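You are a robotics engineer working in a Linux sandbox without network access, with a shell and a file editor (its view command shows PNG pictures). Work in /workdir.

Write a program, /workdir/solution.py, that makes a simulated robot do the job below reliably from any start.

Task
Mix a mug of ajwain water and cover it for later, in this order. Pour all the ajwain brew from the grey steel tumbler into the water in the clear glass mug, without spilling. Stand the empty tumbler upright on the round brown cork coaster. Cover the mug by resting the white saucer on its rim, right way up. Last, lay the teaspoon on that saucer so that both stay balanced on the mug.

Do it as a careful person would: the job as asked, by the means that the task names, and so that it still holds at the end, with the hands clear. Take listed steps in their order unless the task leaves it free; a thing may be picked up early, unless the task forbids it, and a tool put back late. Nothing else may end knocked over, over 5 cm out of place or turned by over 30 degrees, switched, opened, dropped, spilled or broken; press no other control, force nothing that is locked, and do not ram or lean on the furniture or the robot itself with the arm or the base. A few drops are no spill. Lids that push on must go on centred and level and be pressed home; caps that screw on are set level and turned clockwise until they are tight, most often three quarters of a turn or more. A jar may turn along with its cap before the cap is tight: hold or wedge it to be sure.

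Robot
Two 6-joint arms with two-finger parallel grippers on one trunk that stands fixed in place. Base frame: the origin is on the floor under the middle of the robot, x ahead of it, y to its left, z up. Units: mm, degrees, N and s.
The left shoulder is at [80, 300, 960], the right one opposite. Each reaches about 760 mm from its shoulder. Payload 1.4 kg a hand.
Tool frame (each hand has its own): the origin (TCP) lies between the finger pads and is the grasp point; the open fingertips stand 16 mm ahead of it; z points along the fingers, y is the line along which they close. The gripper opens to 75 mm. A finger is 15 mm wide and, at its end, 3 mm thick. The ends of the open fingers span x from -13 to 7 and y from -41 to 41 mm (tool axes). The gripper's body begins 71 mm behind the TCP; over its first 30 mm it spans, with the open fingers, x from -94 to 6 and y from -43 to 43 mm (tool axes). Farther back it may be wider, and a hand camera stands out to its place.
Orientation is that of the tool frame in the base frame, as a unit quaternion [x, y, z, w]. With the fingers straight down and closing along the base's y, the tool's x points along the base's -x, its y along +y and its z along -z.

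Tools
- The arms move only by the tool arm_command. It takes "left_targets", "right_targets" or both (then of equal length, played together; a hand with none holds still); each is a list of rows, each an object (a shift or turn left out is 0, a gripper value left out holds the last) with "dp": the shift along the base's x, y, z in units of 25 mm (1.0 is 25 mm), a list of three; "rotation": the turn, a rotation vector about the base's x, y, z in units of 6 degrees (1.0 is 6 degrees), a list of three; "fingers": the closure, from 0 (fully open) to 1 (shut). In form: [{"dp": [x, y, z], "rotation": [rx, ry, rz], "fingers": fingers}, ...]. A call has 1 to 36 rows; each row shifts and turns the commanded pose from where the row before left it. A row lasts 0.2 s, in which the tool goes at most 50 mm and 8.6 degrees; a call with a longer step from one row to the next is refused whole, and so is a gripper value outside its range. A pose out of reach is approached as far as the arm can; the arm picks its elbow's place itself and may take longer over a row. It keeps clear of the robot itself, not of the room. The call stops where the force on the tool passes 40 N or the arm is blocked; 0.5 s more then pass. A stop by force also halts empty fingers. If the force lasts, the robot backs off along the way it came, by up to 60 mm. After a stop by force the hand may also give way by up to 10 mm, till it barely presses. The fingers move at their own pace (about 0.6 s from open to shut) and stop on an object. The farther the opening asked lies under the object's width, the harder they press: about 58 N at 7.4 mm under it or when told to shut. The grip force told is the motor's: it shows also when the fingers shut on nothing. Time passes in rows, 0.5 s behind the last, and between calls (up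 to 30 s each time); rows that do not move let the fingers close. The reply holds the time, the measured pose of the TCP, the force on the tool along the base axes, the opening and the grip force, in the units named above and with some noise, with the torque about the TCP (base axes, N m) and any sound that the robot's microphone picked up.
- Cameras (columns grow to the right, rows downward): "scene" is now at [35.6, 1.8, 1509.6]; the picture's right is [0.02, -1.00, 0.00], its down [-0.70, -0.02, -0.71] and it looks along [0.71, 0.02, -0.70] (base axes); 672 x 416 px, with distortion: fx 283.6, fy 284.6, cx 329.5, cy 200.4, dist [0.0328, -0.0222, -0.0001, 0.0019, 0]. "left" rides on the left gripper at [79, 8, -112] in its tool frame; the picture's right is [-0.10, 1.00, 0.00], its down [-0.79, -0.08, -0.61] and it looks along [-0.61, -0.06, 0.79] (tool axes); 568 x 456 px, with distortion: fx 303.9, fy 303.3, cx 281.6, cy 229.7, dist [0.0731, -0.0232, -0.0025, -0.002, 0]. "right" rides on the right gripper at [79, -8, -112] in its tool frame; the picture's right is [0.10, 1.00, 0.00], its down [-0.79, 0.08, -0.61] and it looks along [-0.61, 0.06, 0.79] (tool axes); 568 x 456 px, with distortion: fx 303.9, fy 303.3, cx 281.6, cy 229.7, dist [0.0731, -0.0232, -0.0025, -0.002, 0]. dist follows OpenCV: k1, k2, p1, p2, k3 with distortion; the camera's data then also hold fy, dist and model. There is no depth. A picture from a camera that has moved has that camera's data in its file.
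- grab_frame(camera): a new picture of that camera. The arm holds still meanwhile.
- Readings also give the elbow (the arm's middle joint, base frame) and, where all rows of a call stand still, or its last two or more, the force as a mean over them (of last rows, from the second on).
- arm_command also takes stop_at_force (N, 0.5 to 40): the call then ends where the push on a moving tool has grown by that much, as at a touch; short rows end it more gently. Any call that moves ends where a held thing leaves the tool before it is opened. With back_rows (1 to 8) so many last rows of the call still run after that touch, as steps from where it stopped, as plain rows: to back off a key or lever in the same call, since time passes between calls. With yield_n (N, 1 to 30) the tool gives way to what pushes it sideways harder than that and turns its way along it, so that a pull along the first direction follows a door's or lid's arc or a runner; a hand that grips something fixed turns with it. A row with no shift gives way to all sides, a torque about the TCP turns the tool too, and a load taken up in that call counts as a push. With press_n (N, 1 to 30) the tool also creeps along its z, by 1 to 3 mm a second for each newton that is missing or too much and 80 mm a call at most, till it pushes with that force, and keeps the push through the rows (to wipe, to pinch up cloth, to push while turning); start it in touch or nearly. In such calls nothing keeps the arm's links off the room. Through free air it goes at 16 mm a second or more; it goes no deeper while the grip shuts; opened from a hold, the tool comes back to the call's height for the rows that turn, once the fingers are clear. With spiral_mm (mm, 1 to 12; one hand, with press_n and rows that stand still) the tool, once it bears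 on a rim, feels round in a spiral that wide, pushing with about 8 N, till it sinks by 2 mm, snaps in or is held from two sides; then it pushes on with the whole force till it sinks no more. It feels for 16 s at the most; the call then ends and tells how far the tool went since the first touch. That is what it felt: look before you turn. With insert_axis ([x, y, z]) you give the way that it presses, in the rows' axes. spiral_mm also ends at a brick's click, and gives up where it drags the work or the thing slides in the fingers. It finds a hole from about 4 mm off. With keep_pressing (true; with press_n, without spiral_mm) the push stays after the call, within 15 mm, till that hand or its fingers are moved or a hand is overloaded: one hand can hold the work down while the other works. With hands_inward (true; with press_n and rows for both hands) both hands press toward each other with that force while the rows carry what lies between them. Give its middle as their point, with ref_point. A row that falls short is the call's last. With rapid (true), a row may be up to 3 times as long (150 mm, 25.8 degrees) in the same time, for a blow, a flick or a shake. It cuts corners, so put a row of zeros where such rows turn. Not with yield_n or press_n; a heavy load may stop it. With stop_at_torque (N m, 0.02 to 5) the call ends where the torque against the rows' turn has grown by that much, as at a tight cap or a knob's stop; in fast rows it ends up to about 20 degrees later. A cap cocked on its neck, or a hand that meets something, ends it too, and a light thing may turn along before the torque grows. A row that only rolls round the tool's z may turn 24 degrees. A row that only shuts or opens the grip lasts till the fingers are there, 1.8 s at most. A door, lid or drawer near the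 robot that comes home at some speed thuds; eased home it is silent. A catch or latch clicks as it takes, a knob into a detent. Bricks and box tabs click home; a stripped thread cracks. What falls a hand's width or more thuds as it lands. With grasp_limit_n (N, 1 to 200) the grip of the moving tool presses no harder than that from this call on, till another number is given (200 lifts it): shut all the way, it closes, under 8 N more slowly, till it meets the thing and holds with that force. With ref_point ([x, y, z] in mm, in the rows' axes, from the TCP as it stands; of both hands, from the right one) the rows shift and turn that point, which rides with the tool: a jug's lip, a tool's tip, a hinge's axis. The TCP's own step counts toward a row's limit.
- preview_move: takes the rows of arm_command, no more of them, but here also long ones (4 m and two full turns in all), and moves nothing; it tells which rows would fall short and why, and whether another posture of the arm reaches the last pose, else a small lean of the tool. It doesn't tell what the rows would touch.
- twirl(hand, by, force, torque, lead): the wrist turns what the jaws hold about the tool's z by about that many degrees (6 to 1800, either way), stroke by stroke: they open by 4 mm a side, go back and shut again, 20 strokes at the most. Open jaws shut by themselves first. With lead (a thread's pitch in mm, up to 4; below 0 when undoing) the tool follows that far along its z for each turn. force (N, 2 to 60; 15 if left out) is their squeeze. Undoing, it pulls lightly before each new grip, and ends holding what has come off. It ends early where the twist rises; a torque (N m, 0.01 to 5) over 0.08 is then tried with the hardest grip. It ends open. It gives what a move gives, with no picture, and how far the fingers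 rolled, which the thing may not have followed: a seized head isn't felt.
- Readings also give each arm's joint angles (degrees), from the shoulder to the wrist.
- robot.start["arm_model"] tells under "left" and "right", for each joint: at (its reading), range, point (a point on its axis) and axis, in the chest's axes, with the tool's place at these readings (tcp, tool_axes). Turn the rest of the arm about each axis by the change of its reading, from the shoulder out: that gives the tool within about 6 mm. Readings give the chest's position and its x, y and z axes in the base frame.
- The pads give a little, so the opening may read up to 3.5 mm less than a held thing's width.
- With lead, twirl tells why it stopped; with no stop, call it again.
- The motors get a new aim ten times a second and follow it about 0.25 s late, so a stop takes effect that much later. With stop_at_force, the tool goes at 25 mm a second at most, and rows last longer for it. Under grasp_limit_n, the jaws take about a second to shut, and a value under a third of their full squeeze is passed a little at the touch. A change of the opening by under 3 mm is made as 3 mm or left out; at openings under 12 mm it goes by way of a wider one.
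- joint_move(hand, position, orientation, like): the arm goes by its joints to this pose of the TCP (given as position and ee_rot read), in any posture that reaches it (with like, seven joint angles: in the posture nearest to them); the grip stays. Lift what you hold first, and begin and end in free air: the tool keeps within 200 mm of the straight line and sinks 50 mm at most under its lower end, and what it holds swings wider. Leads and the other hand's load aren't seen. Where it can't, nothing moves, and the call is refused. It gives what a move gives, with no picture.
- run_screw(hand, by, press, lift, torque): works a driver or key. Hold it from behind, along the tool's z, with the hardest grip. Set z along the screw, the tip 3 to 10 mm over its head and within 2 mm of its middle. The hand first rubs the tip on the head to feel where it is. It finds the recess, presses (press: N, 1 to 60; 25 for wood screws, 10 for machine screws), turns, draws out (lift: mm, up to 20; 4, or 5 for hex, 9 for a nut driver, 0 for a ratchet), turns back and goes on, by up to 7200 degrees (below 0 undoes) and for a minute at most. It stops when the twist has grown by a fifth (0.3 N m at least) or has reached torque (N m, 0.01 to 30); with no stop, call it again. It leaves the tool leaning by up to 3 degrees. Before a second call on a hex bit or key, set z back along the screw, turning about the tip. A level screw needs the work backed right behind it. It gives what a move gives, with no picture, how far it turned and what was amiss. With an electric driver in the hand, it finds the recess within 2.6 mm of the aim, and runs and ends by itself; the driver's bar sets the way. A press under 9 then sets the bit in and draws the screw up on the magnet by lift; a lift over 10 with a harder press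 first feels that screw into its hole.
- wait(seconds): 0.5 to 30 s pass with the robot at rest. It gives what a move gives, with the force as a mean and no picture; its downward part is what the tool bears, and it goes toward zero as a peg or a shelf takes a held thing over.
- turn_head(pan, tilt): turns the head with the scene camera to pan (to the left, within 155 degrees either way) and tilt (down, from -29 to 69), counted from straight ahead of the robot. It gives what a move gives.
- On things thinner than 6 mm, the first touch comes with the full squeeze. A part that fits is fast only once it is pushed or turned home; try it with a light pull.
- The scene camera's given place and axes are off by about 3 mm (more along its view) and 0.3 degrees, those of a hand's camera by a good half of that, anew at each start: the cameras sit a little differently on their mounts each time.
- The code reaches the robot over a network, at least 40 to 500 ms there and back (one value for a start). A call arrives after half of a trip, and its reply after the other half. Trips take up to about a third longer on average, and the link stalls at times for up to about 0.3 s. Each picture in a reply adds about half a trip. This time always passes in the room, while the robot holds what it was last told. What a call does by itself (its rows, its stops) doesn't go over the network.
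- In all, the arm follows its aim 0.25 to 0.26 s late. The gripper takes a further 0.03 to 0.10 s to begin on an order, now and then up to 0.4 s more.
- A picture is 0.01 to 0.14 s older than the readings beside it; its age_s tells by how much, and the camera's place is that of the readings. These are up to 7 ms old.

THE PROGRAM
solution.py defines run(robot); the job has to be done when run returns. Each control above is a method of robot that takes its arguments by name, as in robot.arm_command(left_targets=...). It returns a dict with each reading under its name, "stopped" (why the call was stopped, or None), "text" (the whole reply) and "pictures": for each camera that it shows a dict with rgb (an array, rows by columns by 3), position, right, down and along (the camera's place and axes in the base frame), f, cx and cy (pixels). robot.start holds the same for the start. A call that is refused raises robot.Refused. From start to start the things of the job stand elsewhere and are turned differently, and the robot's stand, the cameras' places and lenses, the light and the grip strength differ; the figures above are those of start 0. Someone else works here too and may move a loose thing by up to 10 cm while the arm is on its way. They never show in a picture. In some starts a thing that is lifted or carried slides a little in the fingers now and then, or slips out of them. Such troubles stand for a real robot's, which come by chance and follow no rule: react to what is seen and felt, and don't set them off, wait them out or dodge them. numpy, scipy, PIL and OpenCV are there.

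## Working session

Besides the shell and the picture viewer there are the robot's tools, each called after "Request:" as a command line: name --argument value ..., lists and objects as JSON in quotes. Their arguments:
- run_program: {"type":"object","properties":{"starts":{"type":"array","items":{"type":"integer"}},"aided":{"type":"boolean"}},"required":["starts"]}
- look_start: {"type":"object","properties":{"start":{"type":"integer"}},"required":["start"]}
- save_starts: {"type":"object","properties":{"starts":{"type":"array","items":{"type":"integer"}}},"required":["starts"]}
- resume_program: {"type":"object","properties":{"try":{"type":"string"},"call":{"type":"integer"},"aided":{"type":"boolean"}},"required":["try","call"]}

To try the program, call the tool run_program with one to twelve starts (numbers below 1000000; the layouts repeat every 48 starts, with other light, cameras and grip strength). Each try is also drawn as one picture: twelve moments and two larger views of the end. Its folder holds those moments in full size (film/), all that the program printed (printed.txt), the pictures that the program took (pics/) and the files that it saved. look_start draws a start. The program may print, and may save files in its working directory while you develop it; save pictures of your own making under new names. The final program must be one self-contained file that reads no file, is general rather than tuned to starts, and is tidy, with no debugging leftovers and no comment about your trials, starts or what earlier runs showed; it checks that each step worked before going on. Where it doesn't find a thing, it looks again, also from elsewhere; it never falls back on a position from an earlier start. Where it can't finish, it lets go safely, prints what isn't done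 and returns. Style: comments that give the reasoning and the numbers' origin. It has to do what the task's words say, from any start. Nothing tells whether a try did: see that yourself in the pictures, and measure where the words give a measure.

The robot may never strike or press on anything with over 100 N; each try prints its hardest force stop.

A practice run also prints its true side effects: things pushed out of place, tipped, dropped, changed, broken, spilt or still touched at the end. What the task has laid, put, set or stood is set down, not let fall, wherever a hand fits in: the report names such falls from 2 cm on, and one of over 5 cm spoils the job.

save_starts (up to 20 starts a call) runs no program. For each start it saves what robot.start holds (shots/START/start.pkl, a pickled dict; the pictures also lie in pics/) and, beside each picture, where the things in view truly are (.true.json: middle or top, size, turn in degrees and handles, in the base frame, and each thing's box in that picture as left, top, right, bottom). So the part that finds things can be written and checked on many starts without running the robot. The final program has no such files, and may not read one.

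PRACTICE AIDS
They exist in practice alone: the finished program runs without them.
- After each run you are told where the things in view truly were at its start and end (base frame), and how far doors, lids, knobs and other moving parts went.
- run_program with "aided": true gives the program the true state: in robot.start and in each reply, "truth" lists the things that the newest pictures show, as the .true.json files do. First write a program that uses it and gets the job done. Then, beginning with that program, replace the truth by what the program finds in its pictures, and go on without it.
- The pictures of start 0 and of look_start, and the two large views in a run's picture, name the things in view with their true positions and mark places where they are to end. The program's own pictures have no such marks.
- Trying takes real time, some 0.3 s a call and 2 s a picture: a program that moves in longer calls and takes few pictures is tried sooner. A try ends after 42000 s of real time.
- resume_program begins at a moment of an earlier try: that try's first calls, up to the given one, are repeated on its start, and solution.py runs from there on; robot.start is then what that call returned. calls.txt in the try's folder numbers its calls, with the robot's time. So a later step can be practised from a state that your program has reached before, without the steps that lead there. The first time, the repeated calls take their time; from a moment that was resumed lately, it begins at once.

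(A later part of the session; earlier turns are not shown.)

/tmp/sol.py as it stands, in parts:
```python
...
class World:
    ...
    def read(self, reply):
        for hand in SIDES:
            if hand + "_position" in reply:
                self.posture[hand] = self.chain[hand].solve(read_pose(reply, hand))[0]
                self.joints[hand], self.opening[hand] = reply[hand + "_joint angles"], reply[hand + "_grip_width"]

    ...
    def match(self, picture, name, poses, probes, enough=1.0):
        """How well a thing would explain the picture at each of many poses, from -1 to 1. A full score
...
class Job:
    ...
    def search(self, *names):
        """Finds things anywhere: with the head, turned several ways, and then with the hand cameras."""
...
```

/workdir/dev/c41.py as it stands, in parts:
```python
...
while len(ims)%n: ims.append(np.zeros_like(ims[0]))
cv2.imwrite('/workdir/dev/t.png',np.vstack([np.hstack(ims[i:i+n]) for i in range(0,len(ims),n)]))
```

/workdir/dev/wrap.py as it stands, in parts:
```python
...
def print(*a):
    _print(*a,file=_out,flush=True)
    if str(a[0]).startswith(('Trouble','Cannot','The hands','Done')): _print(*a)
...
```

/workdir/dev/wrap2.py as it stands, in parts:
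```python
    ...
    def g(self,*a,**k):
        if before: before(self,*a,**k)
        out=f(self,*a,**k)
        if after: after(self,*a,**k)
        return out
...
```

Request:
run_program --starts '[212,213,214,215,216,217,218,219,220,221,250,259]'

```text
start 212: the program ran to its end; ended at 368 s after 144 calls; force stops 0; side effects: none; picture: runs/039_start212/film.png
truly, at the start (base frame, mm): steel tumbler middle [458.0, 147.0, 957.0], turned -58.0 degrees; glass mug middle [605.0, -111.0, 955.0], turned -87.0 degrees; coaster middle [628.0, 167.0, 913.0], turned 93.0 degrees; saucer middle [564.0, -374.0, 920.0], turned -82.0 degrees; rim of the glass mug top [604.0, -96.0, 1000.0], turned 81.0 degrees; teaspoon middle [470.0, -122.0, 918.0], turned -170.0 degrees; kitchen scale tare button middle [678.0, 359.0, 929.0], slid to -0.0 (shut 0.0, open 2.0); right counter cupboard door middle [424.0, -359.0, 511.0], turned to 0.0 degrees (shut 0.0, open 108.0); top drawer middle [622.0, 540.0, 779.0], slid to 0.0 (shut 0.0, open 475.0)
truly, at the end (base frame, mm): steel tumbler middle [625.0, 163.0, 963.0], turned -68.0 degrees; glass mug middle [605.0, -111.0, 955.0], turned -87.0 degrees; coaster middle [628.0, 167.0, 913.0], turned 93.0 degrees; saucer middle [606.0, -97.0, 1008.0], turned -50.0 degrees; rim of the glass mug top [604.0, -96.0, 1000.0], turned 81.0 degrees; teaspoon middle [610.0, -95.0, 1022.0], turned -159.0 degrees
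truly, parts that move: kitchen scale tare button slides from 0 (shut) to 2 (open) mm: -0 at the start, -0 to -0 on the way, -0 at the end; right counter cupboard door turns from 0 (shut) to 108 (open) degrees: 0 at the start, 0 to 0 on the way, 0 at the end; top drawer slides from 0 (shut) to 475 (open) mm: 0 at the start, 0 to 0 on the way, 0 at the end; grinder dial turns from 0 (shut) to 144 (open) degrees: 0 at the start, 0 to 0 on the way, 0 at the end; kettle switch turns from 0 (shut) to 14 (open) degrees: 0 at the start, 0 to 0 on the way, 0 at the end; kettle lid turns from 0 (shut) to 82 (open) degrees: -0 at the start, -0 to -0 on the way, -0 at the end; narrow unit drawer slides from 0 (shut) to 475 (open) mm: 0 at the start, 0 to 0 on the way, 0 at the end; left counter cupboard door turns from 0 (shut) to 108 (open) degrees: 0 at the start, 0 to 0 on the way, 0 at the end
Done.

start 213: the program ran to its end; ended at 330 s after 136 calls; force stops 0; side effects: none; picture: runs/039_start213/film.png
truly, at the start (base frame, mm): steel tumbler middle [514.0, 425.0, 957.0], turned -56.0 degrees; glass mug middle [598.0, 124.0, 955.0], turned -144.0 degrees; coaster middle [691.0, 276.0, 913.0], turned 21.0 degrees; saucer middle [627.0, -94.0, 920.0], turned -96.0 degrees; rim of the glass mug top [610.0, 133.0, 1000.0], turned 24.0 degrees; teaspoon middle [467.0, 104.0, 918.0], turned -75.0 degrees; narrow unit drawer middle [574.0, -510.0, 781.0], slid to 0.0 (shut 0.0, open 475.0); kitchen scale tare button middle [628.0, 609.0, 929.0], slid to -0.0 (shut 0.0, open 2.0)
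truly, at the end (base frame, mm): steel tumbler middle [694.0, 275.0, 963.0], turned -80.0 degrees; glass mug middle [598.0, 124.0, 955.0], turned -144.0 degrees; coaster middle [691.0, 276.0, 913.0], turned 21.0 degrees; saucer middle [611.0, 133.0, 1008.0], turned -81.0 degrees; rim of the glass mug top [610.0, 133.0, 1000.0], turned 24.0 degrees; teaspoon middle [596.0, 138.0, 1020.0], turned -18.0 degrees; kitchen scale tare button middle [628.0, 609.0, 929.0], slid to -0.0 (shut 0.0, open 2.0); narrow unit drawer middle [574.0, -510.0, 781.0], slid to 0.0 (shut 0.0, open 475.0)
truly, parts that move: narrow unit drawer slides from 0 (shut) to 475 (open) mm: 0 at the start, 0 to 0 on the way, 0 at the end; kitchen scale tare button slides from 0 (shut) to 2 (open) mm: -0 at the start, -0 to -0 on the way, -0 at the end; grinder dial turns from 0 (shut) to 144 (open) degrees: 0 at the start, 0 to 0 on the way, 0 at the end; kettle switch turns from 0 (shut) to 14 (open) degrees: 0 at the start, 0 to 0 on the way, 0 at the end; kettle lid turns from 0 (shut) to 82 (open) degrees: -0 at the start, -0 to -0 on the way, -0 at the end; top drawer slides from 0 (shut) to 475 (open) mm: 0 at the start, 0 to 0 on the way, 0 at the end; induction plate heat dial turns from 210 (shut) to 0 (open) degrees: 210 at the start, 210 to 210 on the way, 210 at the end
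Done.

start 214: the program ran to its end; ended at 461 s after 197 calls; force stops 0; side effects: none; picture: runs/039_start214/film.png
truly, at the start (base frame, mm): steel tumbler middle [471.0, 80.0, 957.0], turned -144.0 degrees; glass mug middle [758.0, -50.0, 955.0], turned 50.0 degrees; coaster middle [609.0, 133.0, 913.0], turned -137.0 degrees; saucer middle [690.0, -306.0, 920.0], turned -82.0 degrees; rim of the glass mug top [748.0, -61.0, 1000.0], turned -142.0 degrees; teaspoon middle [555.0, -112.0, 918.0], turned -82.0 degrees; kitchen scale tare button middle [678.0, 409.0, 929.0], slid to -0.0 (shut 0.0, open 2.0); right counter cupboard door middle [424.0, -309.0, 511.0], turned to 0.0 degrees (shut 0.0, open 108.0); top drawer middle [622.0, 590.0, 779.0], slid to 0.0 (shut 0.0, open 475.0); left counter cupboard door middle [424.0, 89.0, 511.0], turned to 0.0 degrees (shut 0.0, open 108.0)
truly, at the end (base frame, mm): steel tumbler middle [610.0, 136.0, 963.0], turned -154.0 degrees; glass mug middle [758.0, -50.0, 955.0], turned 49.0 degrees; coaster middle [609.0, 133.0, 913.0], turned -137.0 degrees; saucer middle [753.0, -59.0, 1008.0], turned -62.0 degrees; rim of the glass mug top [748.0, -61.0, 1000.0], turned -143.0 degrees; teaspoon middle [717.0, -82.0, 1016.0], turned 11.0 degrees
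truly, parts that move: kitchen scale tare button slides from 0 (shut) to 2 (open) mm: -0 at the start, -0 to -0 on the way, -0 at the end; right counter cupboard door turns from 0 (shut) to 108 (open) degrees: 0 at the start, 0 to 0 on the way, 0 at the end; top drawer slides from 0 (shut) to 475 (open) mm: 0 at the start, 0 to 0 on the way, 0 at the end; left counter cupboard door turns from 0 (shut) to 108 (open) degrees: 0 at the start, 0 to 0 on the way, 0 at the end; grinder dial turns from 0 (shut) to 144 (open) degrees: 0 at the start, 0 to 0 on the way, 0 at the end; kettle switch turns from 0 (shut) to 14 (open) degrees: 0 at the start, 0 to 0 on the way, 0 at the end; kettle lid turns from 0 (shut) to 82 (open) degrees: -0 at the start, -0 to -0 on the way, -0 at the end; narrow unit drawer slides from 0 (shut) to 475 (open) mm: 0 at the start, 0 to 0 on the way, 0 at the end
Trouble: the brew has not been seen to go into the mug.
Done.

start 215: the program ran to its end; ended at 404 s after 167 calls; force stops 0; side effects: none; picture: runs/039_start215/film.png
truly, at the start (base frame, mm): steel tumbler middle [462.0, 114.0, 957.0], turned 114.0 degrees; glass mug middle [590.0, -143.0, 955.0], turned -31.0 degrees; coaster middle [664.0, 170.0, 913.0], turned 89.0 degrees; saucer middle [705.0, -301.0, 920.0], turned 95.0 degrees; rim of the glass mug top [577.0, -135.0, 1000.0], turned 137.0 degrees; teaspoon middle [466.0, -86.0, 918.0], turned 84.0 degrees; kitchen scale tare button middle [678.0, 359.0, 929.0], slid to -0.0 (shut 0.0, open 2.0); right counter cupboard door middle [424.0, -359.0, 511.0], turned to 0.0 degrees (shut 0.0, open 108.0); top drawer middle [622.0, 540.0, 779.0], slid to 0.0 (shut 0.0, open 475.0)
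truly, at the end (base frame, mm): steel tumbler middle [667.0, 170.0, 963.0], turned 128.0 degrees; glass mug middle [590.0, -143.0, 955.0], turned -31.0 degrees; coaster middle [664.0, 170.0, 913.0], turned 88.0 degrees; saucer middle [578.0, -136.0, 1008.0], turned 102.0 degrees; rim of the glass mug top [577.0, -135.0, 1000.0], turned 137.0 degrees; teaspoon middle [575.0, -136.0, 1023.0], turned -165.0 degrees
truly, parts that move: kitchen scale tare button slides from 0 (shut) to 2 (open) mm: -0 at the start, -0 to -0 on the way, -0 at the end; right counter cupboard door turns from 0 (shut) to 108 (open) degrees: 0 at the start, 0 to 0 on the way, 0 at the end; top drawer slides from 0 (shut) to 475 (open) mm: 0 at the start, 0 to 0 on the way, 0 at the end; grinder dial turns from 0 (shut) to 144 (open) degrees: 0 at the start, 0 to 0 on the way, 0 at the end; kettle switch turns from 0 (shut) to 14 (open) degrees: 0 at the start, 0 to 0 on the way, 0 at the end; left counter cupboard door turns from 0 (shut) to 108 (open) degrees: 0 at the start, 0 to 0 on the way, 0 at the end; kettle lid turns from 0 (shut) to 82 (open) degrees: -0 at the start, -0 to -0 on the way, -0 at the end
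Done.

start 216: the program ran to its end; ended at 812 s after 277 calls; force stops 0; side effects: none; picture: runs/039_start216/film.png
truly, at the start (base frame, mm): steel tumbler middle [642.0, 321.0, 957.0], turned 57.0 degrees; glass mug middle [743.0, -9.0, 955.0], turned 9.0 degrees; coaster middle [816.0, 230.0, 913.0], turned 78.0 degrees; saucer middle [641.0, -170.0, 920.0], turned -76.0 degrees; rim of the glass mug top [728.0, -11.0, 1000.0], turned 177.0 degrees; teaspoon middle [545.0, 53.0, 918.0], turned 76.0 degrees; left counter cupboard door middle [524.0, 239.0, 511.0], turned to 0.0 degrees (shut 0.0, open 108.0); right counter cupboard door middle [524.0, -159.0, 511.0], turned to 0.0 degrees (shut 0.0, open 108.0); narrow unit drawer middle [724.0, -560.0, 781.0], slid to 0.0 (shut 0.0, open 475.0)
truly, at the end (base frame, mm): steel tumbler middle [804.0, 229.0, 963.0], turned 33.0 degrees; glass mug middle [743.0, -9.0, 955.0], turned 9.0 degrees; coaster middle [817.0, 232.0, 913.0], turned 81.0 degrees; saucer middle [731.0, -9.0, 1008.0], turned -67.0 degrees; rim of the glass mug top [728.0, -11.0, 1000.0], turned 177.0 degrees; teaspoon middle [703.0, -19.0, 1017.0], turned 24.0 degrees
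truly, parts that move: left counter cupboard door turns from 0 (shut) to 108 (open) degrees: 0 at the start, 0 to 0 on the way, 0 at the end; right counter cupboard door turns from 0 (shut) to 108 (open) degrees: 0 at the start, 0 to 0 on the way, 0 at the end; narrow unit drawer slides from 0 (shut) to 475 (open) mm: 0 at the start, 0 to 0 on the way, 0 at the end; grinder dial turns from 0 (shut) to 144 (open) degrees: 0 at the start, 0 to 0 on the way, 0 at the end; kettle switch turns from 0 (shut) to 14 (open) degrees: 0 at the start, 0 to 0 on the way, 0 at the end; kitchen scale tare button slides from 0 (shut) to 2 (open) mm: -0 at the start, -0 to -0 on the way, -0 at the end; kettle lid turns from 0 (shut) to 82 (open) degrees: -0 at the start, -0 to -0 on the way, -0 at the end; top drawer slides from 0 (shut) to 475 (open) mm: 0 at the start, 0 to 0 on the way, 0 at the end
Trouble: the tumbler does not sit well on the coaster.
Done.

start 217: the program ran to its end; ended at 538 s after 191 calls; force stops 0; side effects: none; picture: runs/039_start217/film.png
truly, at the start (base frame, mm): steel tumbler middle [463.0, -36.0, 957.0], turned -70.0 degrees; glass mug middle [544.0, -175.0, 955.0], turned -77.0 degrees; coaster middle [812.0, -112.0, 913.0], turned 7.0 degrees; saucer middle [719.0, -361.0, 920.0], turned 50.0 degrees; rim of the glass mug top [541.0, -160.0, 1000.0], turned 91.0 degrees; teaspoon middle [419.0, -203.0, 918.0], turned 92.0 degrees; top drawer middle [622.0, 440.0, 779.0], slid to 0.0 (shut 0.0, open 475.0); kitchen scale tare button middle [678.0, 259.0, 929.0], slid to -0.0 (shut 0.0, open 2.0); right counter cupboard door middle [424.0, -459.0, 511.0], turned to 0.0 degrees (shut 0.0, open 108.0); second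 drawer middle [622.0, 440.0, 635.0], slid to 0.0 (shut 0.0, open 475.0)
truly, at the end (base frame, mm): steel tumbler middle [798.0, -115.0, 963.0], turned -81.0 degrees; glass mug middle [544.0, -175.0, 955.0], turned -77.0 degrees; coaster middle [812.0, -112.0, 913.0], turned 7.0 degrees; saucer middle [543.0, -160.0, 1008.0], turned 75.0 degrees; rim of the glass mug top [541.0, -160.0, 1000.0], turned 91.0 degrees; teaspoon middle [540.0, -161.0, 1022.0], turned 16.0 degrees
truly, parts that move: top drawer slides from 0 (shut) to 475 (open) mm: 0 at the start, 0 to 0 on the way, 0 at the end; kitchen scale tare button slides from 0 (shut) to 2 (open) mm: -0 at the start, -0 to -0 on the way, -0 at the end; right counter cupboard door turns from 0 (shut) to 108 (open) degrees: 0 at the start, 0 to 0 on the way, 0 at the end; second drawer slides from 0 (shut) to 475 (open) mm: 0 at the start, 0 to 0 on the way, 0 at the end; grinder dial turns from 0 (shut) to 144 (open) degrees: 0 at the start, 0 to 0 on the way, 0 at the end; kettle switch turns from 0 (shut) to 14 (open) degrees: 0 at the start, 0 to 0 on the way, 0 at the end; kettle lid turns from 0 (shut) to 82 (open) degrees: -0 at the start, -0 to -0 on the way, -0 at the end; left counter cupboard door turns from 0 (shut) to 108 (open) degrees: 0 at the start, 0 to 0 on the way, 0 at the end
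Done.

start 218: the program ran to its end; ended at 342 s after 142 calls; force stops 0; side effects: none; picture: runs/039_start218/film.png
truly, at the start (base frame, mm): steel tumbler middle [458.0, 112.0, 957.0], turned 142.0 degrees; glass mug middle [624.0, -18.0, 955.0], turned -165.0 degrees; coaster middle [674.0, 171.0, 913.0], turned 143.0 degrees; saucer middle [626.0, -257.0, 920.0], turned -99.0 degrees; rim of the glass mug top [638.0, -14.0, 1000.0], turned 3.0 degrees; teaspoon middle [400.0, -116.0, 918.0], turned 102.0 degrees; kitchen scale tare button middle [628.0, 409.0, 929.0], slid to -0.0 (shut 0.0, open 2.0)
truly, at the end (base frame, mm): steel tumbler middle [678.0, 173.0, 963.0], turned 155.0 degrees; glass mug middle [624.0, -18.0, 955.0], turned -165.0 degrees; coaster middle [674.0, 171.0, 913.0], turned 143.0 degrees; saucer middle [639.0, -16.0, 1008.0], turned -83.0 degrees; rim of the glass mug top [638.0, -14.0, 1000.0], turned 3.0 degrees; teaspoon middle [630.0, -9.0, 1022.0], turned 153.0 degrees; kitchen scale tare button middle [628.0, 409.0, 929.0], slid to -0.0 (shut 0.0, open 2.0)
truly, parts that move: kitchen scale tare button slides from 0 (shut) to 2 (open) mm: -0 at the start, -0 to -0 on the way, -0 at the end; grinder dial turns from 0 (shut) to 144 (open) degrees: 0 at the start, 0 to 0 on the way, 0 at the end; kettle switch turns from 0 (shut) to 14 (open) degrees: 0 at the start, 0 to 0 on the way, 0 at the end; kettle lid turns from 0 (shut) to 82 (open) degrees: -0 at the start, -0 to -0 on the way, -0 at the end; left counter cupboard door turns from 0 (shut) to 108 (open) degrees: 0 at the start, 0 to 0 on the way, 0 at the end; narrow unit drawer slides from 0 (shut) to 475 (open) mm: 0 at the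 start, 0 to 0 on the way, 0 at the end; top drawer slides from 0 (shut) to 475 (open) mm: 0 at the start, 0 to 0 on the way, 0 at the end
Done.

start 219: the program ran to its end; ended at 375 s after 167 calls; force stops 0; side effects: none; picture: runs/039_start219/film.png
truly, at the start (base frame, mm): steel tumbler middle [520.0, 136.0, 957.0], turned -4.0 degrees; glass mug middle [588.0, -24.0, 955.0], turned 159.0 degrees; coaster middle [658.0, 184.0, 913.0], turned -36.0 degrees; saucer middle [620.0, -297.0, 920.0], turned 29.0 degrees; rim of the glass mug top [602.0, -29.0, 1000.0], turned -33.0 degrees; teaspoon middle [438.0, -67.0, 918.0], turned 47.0 degrees; kitchen scale tare button middle [628.0, 409.0, 929.0], slid to -0.0 (shut 0.0, open 2.0); top drawer middle [572.0, 590.0, 779.0], slid to 0.0 (shut 0.0, open 475.0); kitchen scale middle [710.0, 470.0, 919.0], turned -86.0 degrees
truly, at the end (base frame, mm): steel tumbler middle [660.0, 185.0, 963.0], turned 2.0 degrees; glass mug middle [588.0, -24.0, 955.0], turned 159.0 degrees; coaster middle [658.0, 184.0, 913.0], turned -36.0 degrees; saucer middle [601.0, -25.0, 1008.0], turned 44.0 degrees; rim of the glass mug top [602.0, -29.0, 1000.0], turned -33.0 degrees; teaspoon middle [577.0, -40.0, 1018.0], turned 26.0 degrees; kitchen scale tare button middle [628.0, 409.0, 929.0], slid to -0.0 (shut 0.0, open 2.0)
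truly, parts that move: kitchen scale tare button slides from 0 (shut) to 2 (open) mm: -0 at the start, -0 to -0 on the way, -0 at the end; top drawer slides from 0 (shut) to 475 (open) mm: 0 at the start, 0 to 0 on the way, 0 at the end; grinder dial turns from 0 (shut) to 144 (open) degrees: 0 at the start, 0 to 0 on the way, 0 at the end; kettle switch turns from 0 (shut) to 14 (open) degrees: 0 at the start, 0 to 0 on the way, 0 at the end; kettle lid turns from 0 (shut) to 82 (open) degrees: -0 at the start, -0 to -0 on the way, -0 at the end; timer dial turns from 0 (shut) to 355 (open) degrees: 0 at the start, 0 to 0 on the way, 0 at the end; narrow unit drawer slides from 0 (shut) to 475 (open) mm: 0 at the start, 0 to 0 on the way, 0 at the end; left counter cupboard door turns from 0 (shut) to 108 (open) degrees: 0 at the start, 0 to 0 on the way, 0 at the end
Trouble: the teaspoon slipped out of the fingers.
Done.

start 220: the program ran to its end; ended at 495 s after 178 calls; force stops 0; side effects: none; picture: runs/039_start220/film.png
truly, at the start (base frame, mm): steel tumbler middle [491.0, 282.0, 957.0], turned 1.0 degrees; glass mug middle [608.0, -33.0, 955.0], turned -29.0 degrees; coaster middle [745.0, 208.0, 913.0], turned -162.0 degrees; saucer middle [521.0, -232.0, 920.0], turned -114.0 degrees; rim of the glass mug top [595.0, -26.0, 1000.0], turned 139.0 degrees; teaspoon middle [492.0, 20.0, 918.0], turned -109.0 degrees; right counter cupboard door middle [424.0, -259.0, 511.0], turned to 0.0 degrees (shut 0.0, open 108.0); left counter cupboard door middle [424.0, 139.0, 511.0], turned to 0.0 degrees (shut 0.0, open 108.0)
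truly, at the end (base frame, mm): steel tumbler middle [751.0, 209.0, 963.0], turned -4.0 degrees; glass mug middle [608.0, -34.0, 955.0], turned -29.0 degrees; coaster middle [745.0, 208.0, 913.0], turned -163.0 degrees; saucer middle [595.0, -25.0, 1008.0], turned -96.0 degrees; rim of the glass mug top [595.0, -26.0, 1000.0], turned 139.0 degrees; teaspoon middle [592.0, -26.0, 1023.0], turned -152.0 degrees
truly, parts that move: right counter cupboard door turns from 0 (shut) to 108 (open) degrees: 0 at the start, 0 to 0 on the way, 0 at the end; left counter cupboard door turns from 0 (shut) to 108 (open) degrees: 0 at the start, 0 to 0 on the way, 0 at the end; kitchen scale tare button slides from 0 (shut) to 2 (open) mm: -0 at the start, -0 to -0 on the way, -0 at the end; grinder dial turns from 0 (shut) to 144 (open) degrees: 0 at the start, 0 to 0 on the way, 0 at the end; kettle switch turns from 0 (shut) to 14 (open) degrees: 0 at the start, 0 to 0 on the way, 0 at the end; kettle lid turns from 0 (shut) to 82 (open) degrees: -0 at the start, -0 to -0 on the way, -0 at the end; top drawer slides from 0 (shut) to 475 (open) mm: 0 at the start, 0 to 0 on the way, 0 at the end; second drawer slides from 0 (shut) to 475 (open) mm: 0 at the start, 0 to 0 on the way, 0 at the end
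Done.

start 221: the program ran to its end; ended at 328 s after 138 calls; force stops 0; side effects: none; picture: runs/039_start221/film.png
truly, at the start (base frame, mm): steel tumbler middle [459.0, 232.0, 957.0], turned -39.0 degrees; glass mug middle [531.0, -87.0, 955.0], turned -106.0 degrees; coaster middle [650.0, 59.0, 913.0], turned -169.0 degrees; saucer middle [613.0, -296.0, 920.0], turned 64.0 degrees; rim of the glass mug top [535.0, -73.0, 1000.0], turned 62.0 degrees; teaspoon middle [372.0, -217.0, 918.0], turned -100.0 degrees; kitchen scale tare button middle [628.0, 409.0, 929.0], slid to -0.0 (shut 0.0, open 2.0)
truly, at the end (base frame, mm): steel tumbler middle [654.0, 59.0, 963.0], turned -51.0 degrees; glass mug middle [531.0, -87.0, 955.0], turned -106.0 degrees; coaster middle [650.0, 59.0, 913.0], turned -169.0 degrees; saucer middle [536.0, -73.0, 1008.0], turned 83.0 degrees; rim of the glass mug top [535.0, -73.0, 1000.0], turned 62.0 degrees; teaspoon middle [534.0, -73.0, 1023.0], turned -154.0 degrees; kitchen scale tare button middle [628.0, 409.0, 929.0], slid to -0.0 (shut 0.0, open 2.0); top drawer middle [572.0, 590.0, 779.0], slid to 0.0 (shut 0.0, open 475.0)
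truly, parts that move: kitchen scale tare button slides from 0 (shut) to 2 (open) mm: -0 at the start, -0 to -0 on the way, -0 at the end; grinder dial turns from 0 (shut) to 144 (open) degrees: 0 at the start, 0 to 0 on the way, 0 at the end; kettle switch turns from 0 (shut) to 14 (open) degrees: 0 at the start, 0 to 0 on the way, 0 at the end; kettle lid turns from 0 (shut) to 82 (open) degrees: -0 at the start, -0 to -0 on the way, -0 at the end; top drawer slides from 0 (shut) to 475 (open) mm: 0 at the start, 0 to 0 on the way, 0 at the end; second drawer slides from 0 (shut) to 475 (open) mm: 0 at the start, 0 to 0 on the way, 0 at the end; narrow unit drawer slides from 0 (shut) to 475 (open) mm: 0 at the start, 0 to 0 on the way, 0 at the end; right counter cupboard door turns from 0 (shut) to 108 (open) degrees: 0 at the start, 0 to 0 on the way, 0 at the end
Done.

start 250: the program ran to its end; ended at 395 s after 157 calls; force stops 0; side effects: none; picture: runs/039_start250/film.png
truly, at the start (base frame, mm): steel tumbler middle [526.0, 229.0, 957.0], turned 98.0 degrees; glass mug middle [563.0, -86.0, 955.0], turned 116.0 degrees; coaster middle [551.0, 88.0, 913.0], turned 31.0 degrees; saucer middle [547.0, -300.0, 920.0], turned -4.0 degrees; rim of the glass mug top [570.0, -99.0, 1000.0], turned -76.0 degrees; teaspoon middle [417.0, -65.0, 918.0], turned -96.0 degrees; kitchen scale tare button middle [628.0, 409.0, 929.0], slid to -0.0 (shut 0.0, open 2.0)
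truly, at the end (base frame, mm): steel tumbler middle [555.0, 87.0, 963.0], turned 81.0 degrees; glass mug middle [564.0, -86.0, 955.0], turned 116.0 degrees; coaster middle [551.0, 88.0, 913.0], turned 31.0 degrees; saucer middle [572.0, -101.0, 1008.0], turned 28.0 degrees; rim of the glass mug top [570.0, -99.0, 1000.0], turned -76.0 degrees; teaspoon middle [564.0, -93.0, 1021.0], turned -39.0 degrees; kitchen scale tare button middle [628.0, 409.0, 929.0], slid to -0.0 (shut 0.0, open 2.0); top drawer middle [572.0, 590.0, 779.0], slid to 0.0 (shut 0.0, open 475.0)
truly, parts that move: kitchen scale tare button slides from 0 (shut) to 2 (open) mm: -0 at the start, -0 to -0 on the way, -0 at the end; grinder dial turns from 0 (shut) to 144 (open) degrees: 0 at the start, 0 to 0 on the way, 0 at the end; kettle switch turns from 0 (shut) to 14 (open) degrees: 0 at the start, 0 to 0 on the way, 0 at the end; kettle lid turns from 0 (shut) to 82 (open) degrees: -0 at the start, -0 to -0 on the way, -0 at the end; top drawer slides from 0 (shut) to 475 (open) mm: 0 at the start, 0 to 0 on the way, 0 at the end; right counter cupboard door turns from 0 (shut) to 108 (open) degrees: 0 at the start, 0 to 0 on the way, 0 at the end; narrow unit drawer slides from 0 (shut) to 475 (open) mm: 0 at the start, 0 to 0 on the way, 0 at the end; left counter cupboard door turns from 0 (shut) to 108 (open) degrees: 0 at the start, 0 to 0 on the way, 0 at the end
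Done.

start 259: the program ran to its end; ended at 389 s after 170 calls; force stops 0; side effects: none; picture: runs/039_start259/film.png
truly, at the start (base frame, mm): steel tumbler middle [548.0, 288.0, 957.0], turned -180.0 degrees; glass mug middle [712.0, 0.0, 955.0], turned 46.0 degrees; coaster middle [695.0, 268.0, 913.0], turned 176.0 degrees; saucer middle [680.0, -207.0, 920.0], turned -31.0 degrees; rim of the glass mug top [702.0, -11.0, 1000.0], turned -146.0 degrees; teaspoon middle [466.0, -21.0, 918.0], turned -10.0 degrees; right counter cupboard door middle [424.0, -259.0, 511.0], turned to 0.0 degrees (shut 0.0, open 108.0); kitchen scale tare button middle [678.0, 459.0, 929.0], slid to -0.0 (shut 0.0, open 2.0); left counter cupboard door middle [424.0, 139.0, 511.0], turned to 0.0 degrees (shut 0.0, open 108.0)
truly, at the end (base frame, mm): steel tumbler middle [695.0, 270.0, 963.0], turned 176.0 degrees; glass mug middle [713.0, 0.0, 955.0], turned 46.0 degrees; coaster middle [695.0, 268.0, 913.0], turned 176.0 degrees; saucer middle [701.0, -11.0, 1008.0], turned -40.0 degrees; rim of the glass mug top [702.0, -11.0, 1000.0], turned -146.0 degrees; teaspoon middle [682.0, 20.0, 1018.0], turned -53.0 degrees
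truly, parts that move: right counter cupboard door turns from 0 (shut) to 108 (open) degrees: 0 at the start, 0 to 0 on the way, 0 at the end; kitchen scale tare button slides from 0 (shut) to 2 (open) mm: -0 at the start, -0 to -0 on the way, -0 at the end; left counter cupboard door turns from 0 (shut) to 108 (open) degrees: 0 at the start, 0 to 0 on the way, 0 at the end; grinder dial turns from 0 (shut) to 144 (open) degrees: 0 at the start, 0 to 0 on the way, 0 at the end; kettle switch turns from 0 (shut) to 14 (open) degrees: 0 at the start, 0 to 0 on the way, 0 at the end; kettle lid turns from 0 (shut) to 82 (open) degrees: -0 at the start, -0 to -0 on the way, -0 at the end; top drawer slides from 0 (shut) to 475 (open) mm: 0 at the start, 0 to 0 on the way, 0 at the end; timer dial turns from 0 (shut) to 355 (open) degrees: 0 at the start, 0 to 0 on the way, 0 at the end
Done.
```

```bash
cd /workdir/dev && cat > ends.py <<'EOF'
"""ends.py run [starts]: crops of the last scene picture round the things"""
import glob,os,sys,cv2,numpy as np
ims=[]
for run in sorted(glob.glob('/workdir/runs/%s_start*'%sys.argv[1])):
    if len(sys.argv)>2 and run.split('start')[-1] not in sys.argv[2:]: continue
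    f=sorted(glob.glob(run+'/pics/*scene.png'),key=lambda f:int(os.path.basename(f).split('_')[0]))[-1]
    im=cv2.imread(f); g=cv2.GaussianBlur(im.min(2),(0,0),7)[110:260,240:480]; y,x=np.unravel_index(g.argmax(),g.shape); x+=240;y+=110
    im=(255*(im/255)**.8).astype(np.uint8)[y-40:y+65,max(x-150,0):max(x-150,0)+200]
    im=cv2.resize(im,None,fx=2.3,fy=2.3,interpolation=cv2.INTER_CUBIC); cv2.putText(im,run.split('start')[-1],(5,18),0,.6,(0,255,255),1); ims.append(im)
n=3
while len(ims)%n: ims.append(np.zeros_like(ims[0]))
cv2.imwrite('/workdir/dev/t.png',np.vstack([np.hstack(ims[i:i+n]) for i in range(0,len(ims),n)]))
EOF
python ends.py 039; python c40.py 039_
```

```text
12 [16.53 22.31 26.74 28.54 29.98]
15.1 039_start259 60 left 69.9 [-48.  38. -18.] [68, 69, 71]
17.7 039_start214 59 right 65.1 [-46. -37. -10.] [67, 68, 70]
22.0 039_start216 89 right 62.7 [-54. -35. -14.] [97, 98, 100]
22.4 039_start250 58 left 69.7 [-53.  35. -12.] [66, 67, 69]
24.5 039_start220 56 left 68.5 [-56.  35. -13.] [64, 65, 68]
26.5 039_start215 58 left 65.0 [-58.  36. -13.] [66, 67, 69]
26.9 039_start221 59 left 69.8 [-54.  31.  -7.] [67, 68, 70]
27.5 039_start213 54 left 66.6 [-57.  34.  -9.] [62, 63, 65]
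28.3 039_start218 56 left 66.2 [-57.  33.  -9.] [64, 65, 67]
29.3 039_start217 57 right 66.1 [-57. -31.  -7.] [65, 66, 68]
29.8 039_start212 57 right 67.8 [-59. -31.  -9.] [65, 66, 68]
30.2 039_start219 52 left 64.2 [-58.  35.  -6.] [60, 61, 63]
```

View /workdir/dev/t.png

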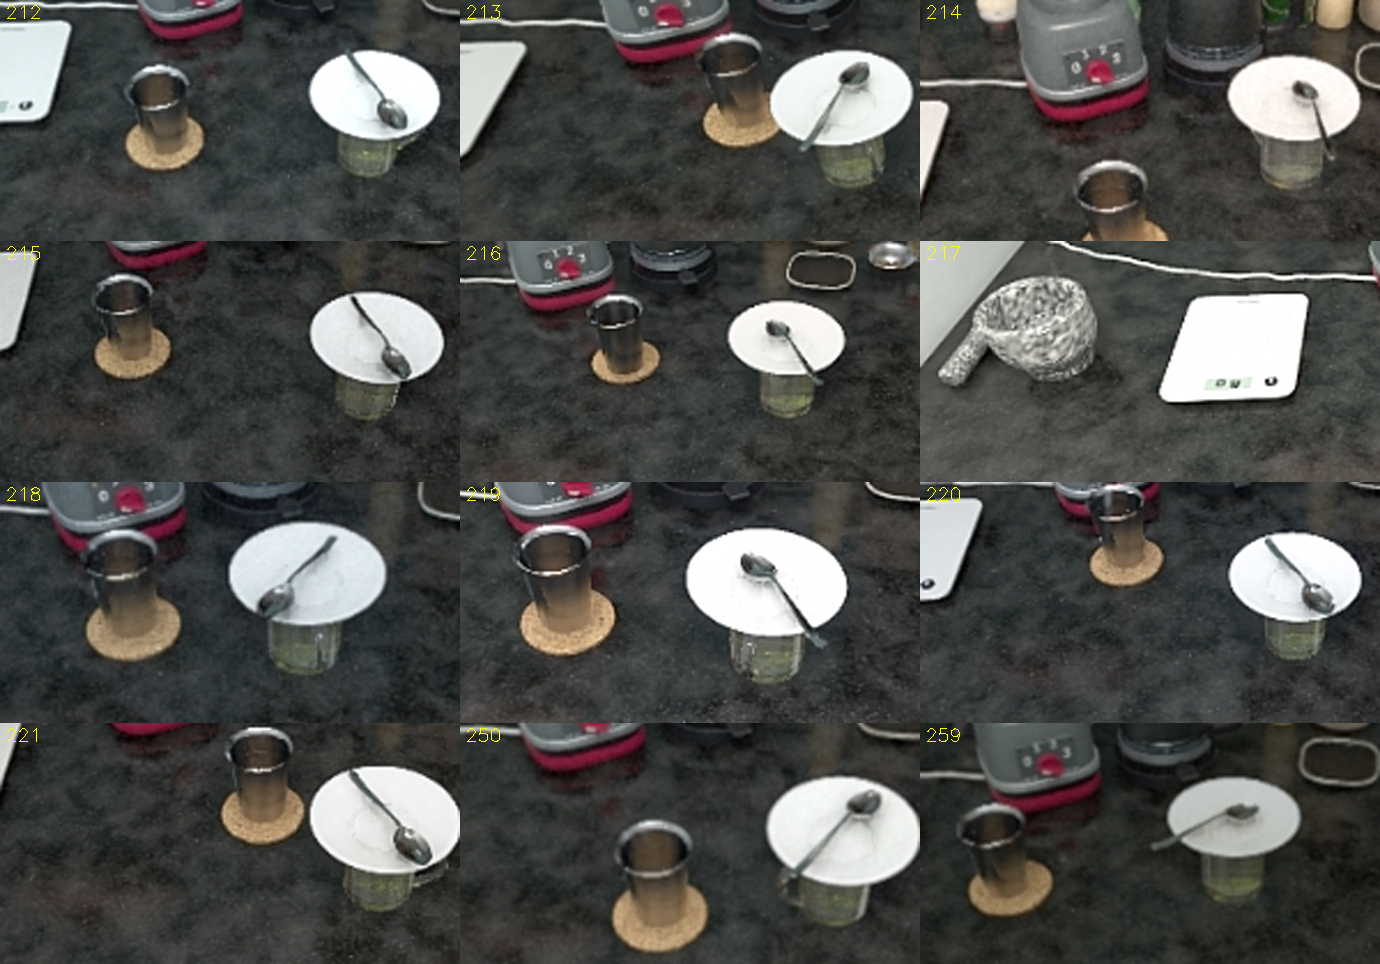

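```bash
cd /workdir && python - <<'EOF'
import glob,re,os
rows=[]
for f in sorted(glob.glob('runs/03[6-9]*/dev.txt')):
    L=open(f).read().split('\n')
    for i,l in enumerate(L):
        m=re.match(r'PICK tumbler (\w+) (\d)',l)
        if not m: continue
        ws=[];g=None
        for l2 in L[i+1:]:
            if l2.startswith(('PICK','fetch')): break
            k=re.search(r'jaws0 +\w +w ([\d.]+)',l2)
            if k: ws.append(float(k.group(1)))
            k=re.search(r'grip  tum w([\d.]+) .* d(-?\d+) h(\d+) p(\d+)',l2)
            if k: g=k.groups()
        if g: rows.append((int(m.group(2)),ws,g,f[5:17]))
for gi in range(4):
    print('grip',gi)
    print('  single',' '.join('%.1f:d%sh%s'%(r[1][0],r[2][1],r[2][2]) for r in sorted(rows,key=lambda r:r[1][-1]) if r[0]==gi and len(r[1])==1))
    print('  double',' '.join('%.1f>%.1f:d%sh%s'%(r[1][0],r[1][1],r[2][1],r[2][2]) for r in sorted(rows,key=lambda r:r[1][0]) if r[0]==gi and len(r[1])==2))
EOF
```

```text
grip 0
  single 63.9:d8h28 64.0:d6h27 64.2:d7h30 64.2:d8h30 64.5:d5h30 64.7:d7h28 65.0:d7h32 65.1:d8h27 65.2:d6h29 65.3:d8h29 65.4:d8h30 65.6:d9h31 66.2:d7h28 66.3:d9h29 66.3:d7h29 66.5:d8h32 66.6:d9h30 66.6:d9h31 66.8:d9h30 67.0:d9h31 67.1:d9h30 67.1:d10h31 67.2:d17h48 67.2:d10h31 67.3:d10h29 67.4:d10h30 68.0:d7h29 68.1:d10h30 68.8:d10h29 69.3:d10h30 69.5:d11h30 69.7:d12h32 69.7:d11h30
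  double 61.5>68.7:d7h29 61.6>66.7:d10h31 61.7>62.2:d7h32 61.8>65.3:d7h28 61.8>66.0:d10h31 61.8>69.6:d13h31 61.8>69.8:d13h32 61.8>69.9:d13h34 61.9>65.0:d8h31 62.1>69.7:d12h34 62.2>69.9:d15h36 62.3>68.1:d13h30 62.4>70.8:d17h33 62.7>69.2:d13h28
grip 1
  single 65.1:d6h39 66.9:d7h42 67.9:d8h40
  double 62.7>62.9:d10h32
grip 2
  single 65.8:d-4h49
  double 62.4>71.0:d11h50
grip 3
  single 
  double 
```

```bash
cd /workdir && for f in runs/03[89]*/dev.txt; do echo $(echo $f | cut -c6-17) $(grep "^water" $f | cut -c6-); done; awk '/^water/{n++} n>=2' runs/039_start216/dev.txt | grep -v "^     #[0-9]* \(scene\|left\|right\)" | cut -c1-170 | head -75
```

```text
038_start200 -0.12 -0.16 -0.13 -0.43
038_start201 -0.04 -0.12 -0.03 -0.34
038_start202 -0.06 -0.10 -0.06 -0.34
038_start203 0.01 -0.14 -0.11 -0.07
038_start204 0.03 -0.07 0.03 -0.26
038_start205 -0.04 -0.13 -0.04 -0.16 -0.04 -0.17 -0.04 -0.16
038_start206 -0.06 -0.17 -0.05 -0.39
038_start207 -0.08 -0.14 -0.07 -0.41
038_start208 0.01 -0.11 -0.02 -0.18
038_start209 -0.08 -0.15 -0.07 -0.42
038_start210 -0.05 -0.16 -0.05 -0.39
038_start211 0.04 -0.06 0.03 -0.27
039_start212 -0.00 -0.13 0.02 -0.34
039_start213 0.05 -0.08 -0.06 -0.06
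039_start214 -0.05 -0.07 -0.05 -0.11 -0.05 -0.11 -0.05 -0.11
039_start215 -0.02 -0.09 -0.02 -0.36
039_start216 0.07 -0.04 0.07 -0.28
039_start217 -0.03 -0.11 -0.11 -0.08
039_start218 -0.00 -0.01 0.00 -0.13
039_start219 0.04 -0.10 0.01 -0.29
039_start220 0.08 -0.03 0.07 -0.25
039_start221 -0.00 -0.08 -0.01 -0.35
039_start250 -0.04 -0.11 -0.04 -0.35
039_start259 -0.09 -0.20 -0.08 -0.49
water 0.07 -0.28
fetch tumbler inf 0 False
fetch tumbler 86.55150957918123 259.3935215297523 True
     #100 grip  tum w62.7 [-0. -0.  0. -0. -2.  0.] d26 h36 p14 lean 16
 346 #101 line    r err [-0.  -0.1 -5.  -0.5  0.4 -0.1] w 62.7 | est [506.8 186.8 981. ] 13 | 
SET tumbler [500.  180.  915.4] lean 12 pitch 26
 348 #102 line    r err [-1.1 -0.2 -1.1 -0.  -0.1  0.2] w 62.7 | est [505.8 186.6 967.8] 12 | 
 348 #102 settle  r err [-1.1 -0.2 -1.1 -0.  -0.1  0.2] w 62.7 | est [505.8 186.6 967.8] 12 | 
 350 #103 line    r err [ 1.1  0.9  5.6  1.  -0.8  0.1] w 62.7 | est [507.8 187.6 964.2] 11 | 
 353 #105 jaws75  r  w 74.6 | est [501.6 181.5 956.5] 0 | 
 356 #106 line    r err [-0.6 -0.8 -7.4 -0.4  0.4 -0.1] w 74.6 | est [501.6 181.5 956.5] 0 | 
 359 #107 line    r err [-0.1 -1.7 -5.1 -0.7  0.6 -0.4] w 74.6 | est [501.6 181.5 956.5] 0 | 
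fetch tumbler 256.61829994946174 256.61829994946174 False
PICK tumbler left 2
fetch tumbler 251.17925221485166 251.17925221485166 False
PICK tumbler left 2
 395 #121 line    l err [ 0.7 -1.6 -0.  -0.1 -0.1  0.2] w 74.9 | est [512.  204.4 956.8] 0 | 
 395 #121 settle  l err [ 0.7 -1.6 -0.  -0.1 -0.1  0.2] w 74.9 | est [512.  204.4 956.8] 0 | 
 397 #122 jaws0   l  w 62.4 | est [512.  204.4 956.8] 0 | 
 398 #123 jaws75  l  w 74.9 | est [512.  204.4 956.8] 0 | 
 400 #124 line    l err [-0.4  0.1 -1.6  0.   0.2  0.2] w 74.9 | est [512.  204.4 956.8] 0 | 
 402 #125 jaws0   l  w 71.0 | est [512.  204.4 956.8] 0 | 
 405 #126 line    l err [ 0.5  0.3  1.8  0.1 -0.4  0.1] w 71.0 | est [518.1 201.7 987.2] 1 | 
     #127 grip  tum w71.0 [ 0.  0. -7. -0.  0.  0.] d11 h50 p22 lean 1
fetch tumbler 211.3155281753847 0 False
fetch tumbler 211.3155281753847 249.47649921128175 False
     #129 grip  tum w71.0 [-1.  0. -0. -0.  1.  0.] d11 h49 p21 lean 8
 417 #132 line    l err [ 0.5 -0.4 -0.5 -0.2 -0.1 -0. ] w 71.0 | est [727.3 236.9 997.2] 8 | 
SET tumbler [786.5 231.7 931.1] lean 8 pitch 13
 421 #133 line    l err [ -0.8   0.9 -18.    0.    2.    0.1] w 71.0 | est [779.  233.3 967. ] 6 | 
 423 #134 settle  l err [-0.6 -0.3 -8.4  0.1  0.6  0. ] w 71.0 | est [779.3 232.  976.7] 7 | 
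 424 #135 line    l err [-1.1  0.2  7.5 -0.1 -0.7  0. ] w 71.0 | est [779.  232.6 982.7] 9 | 
 426 #136 line    l err [ 0.4 -1.4  3.4  0.2 -0.4 -0.1] w 71.0 | est [780.5 231.  978.6] 8 | 
 429 #138 jaws75  l  w 74.9 | est [787.2 230.5 962. ] 0 | 
 432 #139 line    l err [ 1.9 -0.1 24.5 -0.4 -4.7 -0. ] w 74.9 | est [787.2 230.5 962. ] 0 | 
 434 #140 line    l err [ -8.    1.2 -22.4   0.5   4.5  -0.2] w 74.9 | est [787.2 230.5 962. ] 0 | 
Trouble: the tumbler does not sit well on the coaster.
fetch tumbler 292.168886447379 247.48678037366426 False
PICK tumbler left 2
fetch tumbler 269.36993309258685 245.4290551395282 False
PICK tumbler left 2
 544 #173 line    l err [ 0.1 -0.3  9.8 -0.3 -0.5 -0.1] w 74.9 | est [762.4 233.1 962.4] 0 | 
 553 #178 settle  l err [-1.1  0.4  0.2  0.  -0.2  0. ] w 74.9 | est [762.4 233.1 962.4] 0 | 
 554 #179 jaws0   l  w 65.8 | est [762.4 233.1 962.4] 0 | 
 557 #180 line    l err [-4.2  1.  -0.7 -0.1  0.2  0.2] w 65.8 | est [755.9 234.6 991.1] 0 | 
     #181 grip  tum w65.8 [-5. -0.  7.  1. -4. -1.] d-4 h49 p26 lean 4
fetch tumbler 134.42600614790013 0 False
fetch tumbler 134.42600614790013 241.58783830827127 False
     #183 grip  tum w65.8 [-0. -0.  0.  0.  0. -0.] d-5 h49 p26 lean 18
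 567 #186 line    l err [ -4.6  -1.4 -26.5   0.6   4.   -0.2] w 65.8 | est [734.4 233.8 967.1] 8 | 
SET tumbler [801.6 229.3 932.8] lean 12 pitch 14
 571 #187 line    l err [ 0.9 -0.3 -2.6  0.1  0.3 -0.1] w 65.8 | est [792.8 229.9 983.6] 12 | 
 571 #187 settle  l err [ 0.9 -0.3 -2.6  0.1  0.3 -0.1] w 65.8 | est [792.8 229.9 983.6] 12 | 
 573 #188 line    l err [-3.   0.4 -1.2 -0.  -0.   0.1] w 65.8 | est [789.  230.7 975.1] 12 | 
 576 #190 jaws75  l  w 74.9 | est [798.7 229.8 961.9] 0 | 
 578 #191 line    l err [ -1.6   0.7 -10.5  -0.1   0.1   0.2] w 74.9 | est [798.7 229.8 961.9] 0 | 
 582 #192 line    l err [ -2.4   0.1 -10.5   0.2   1.5  -0. ] w 74.9 | est [798.7 229.8 961.9] 0 | 
 613 #201 settle  l err [ 1.2 -0.   2.  -0.2 -0.2 -0.1] w 30.2 | est [778.8 230.5 961.9] 0 | 
 618 #202 line    l err [-0.4 -0.1  1.6 -0.2 -0.2 -0.1] w 30.2 | est [778.8 230.5 961.9] 0 | 
 621 #203 line    l err [ 0.  -0.5 -3.2  0.1 -0.3 -0.2] w 30.2 | est [778.8 230.5 961.9] 0 | 
fetch saucer 1.0758053590519183 0.5811408697087075 False
PICK saucer right 0
 663 #217 line    r err [ 1.   0.9 -0.6 -0.1 -0.4  0.2] w 22.1 | est [ 643.8 -173.7  920.4] 0 | 
 663 #217 settle  r err [ 1.   0.9 -0.6 -0.1 -0.4  0.2] w 22.1 | est [ 643.8 -173.7  920.4] 0 | 
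 664 #218 jaws0   r  w 1.6 | est [ 643.8 -173.7  920.4] 0 | 
 667 #219 line    r err [ 0.4  0.2 -5.8  0.1  0.6 -0.1] w 1.6 | est [ 647.5 -171.8  947.7] 1 | 
     #220 grip  sau w1.6 [ 0.  0. -1.  5.  1.  0.]  lean 4
fetch saucer 0.5950308214555918 0 False
     #222 grip  sau w1.6 [-1.  1.  1.  0. -1.  0.]  lean 1
 678 #225 line    r err [ 0.5  0.2 -3.4  0.   0.2 -0. ] w 1.6 | est [ 723.9  -18.1 1030.1] 0 | 
SET saucer [732.6 -14.4 998.8] lean 0 pitch 23
 681 #226 line    r err [-0.2 -0.5 -2.3  0.   0.2  0.1] w 1.6 | est [ 732.4  -14.8 1014.2] 0 | 
 681 #226 settle  r err [-0.2 -0.5 -2.3  0.   0.2  0.1] w 1.6 | est [ 732.4  -14.8 1014.2] 0 | 
 683 #227 line    r err [ 0.2  0.6  1.   0.2 -0.8  0. ] w 1.6 | est [ 732.9  -13.7 1008.8] 1 | 
 686 #229 jaws22  r  w 21.6 | est [ 733.1  -13.6 1008.8] 0 | 
```

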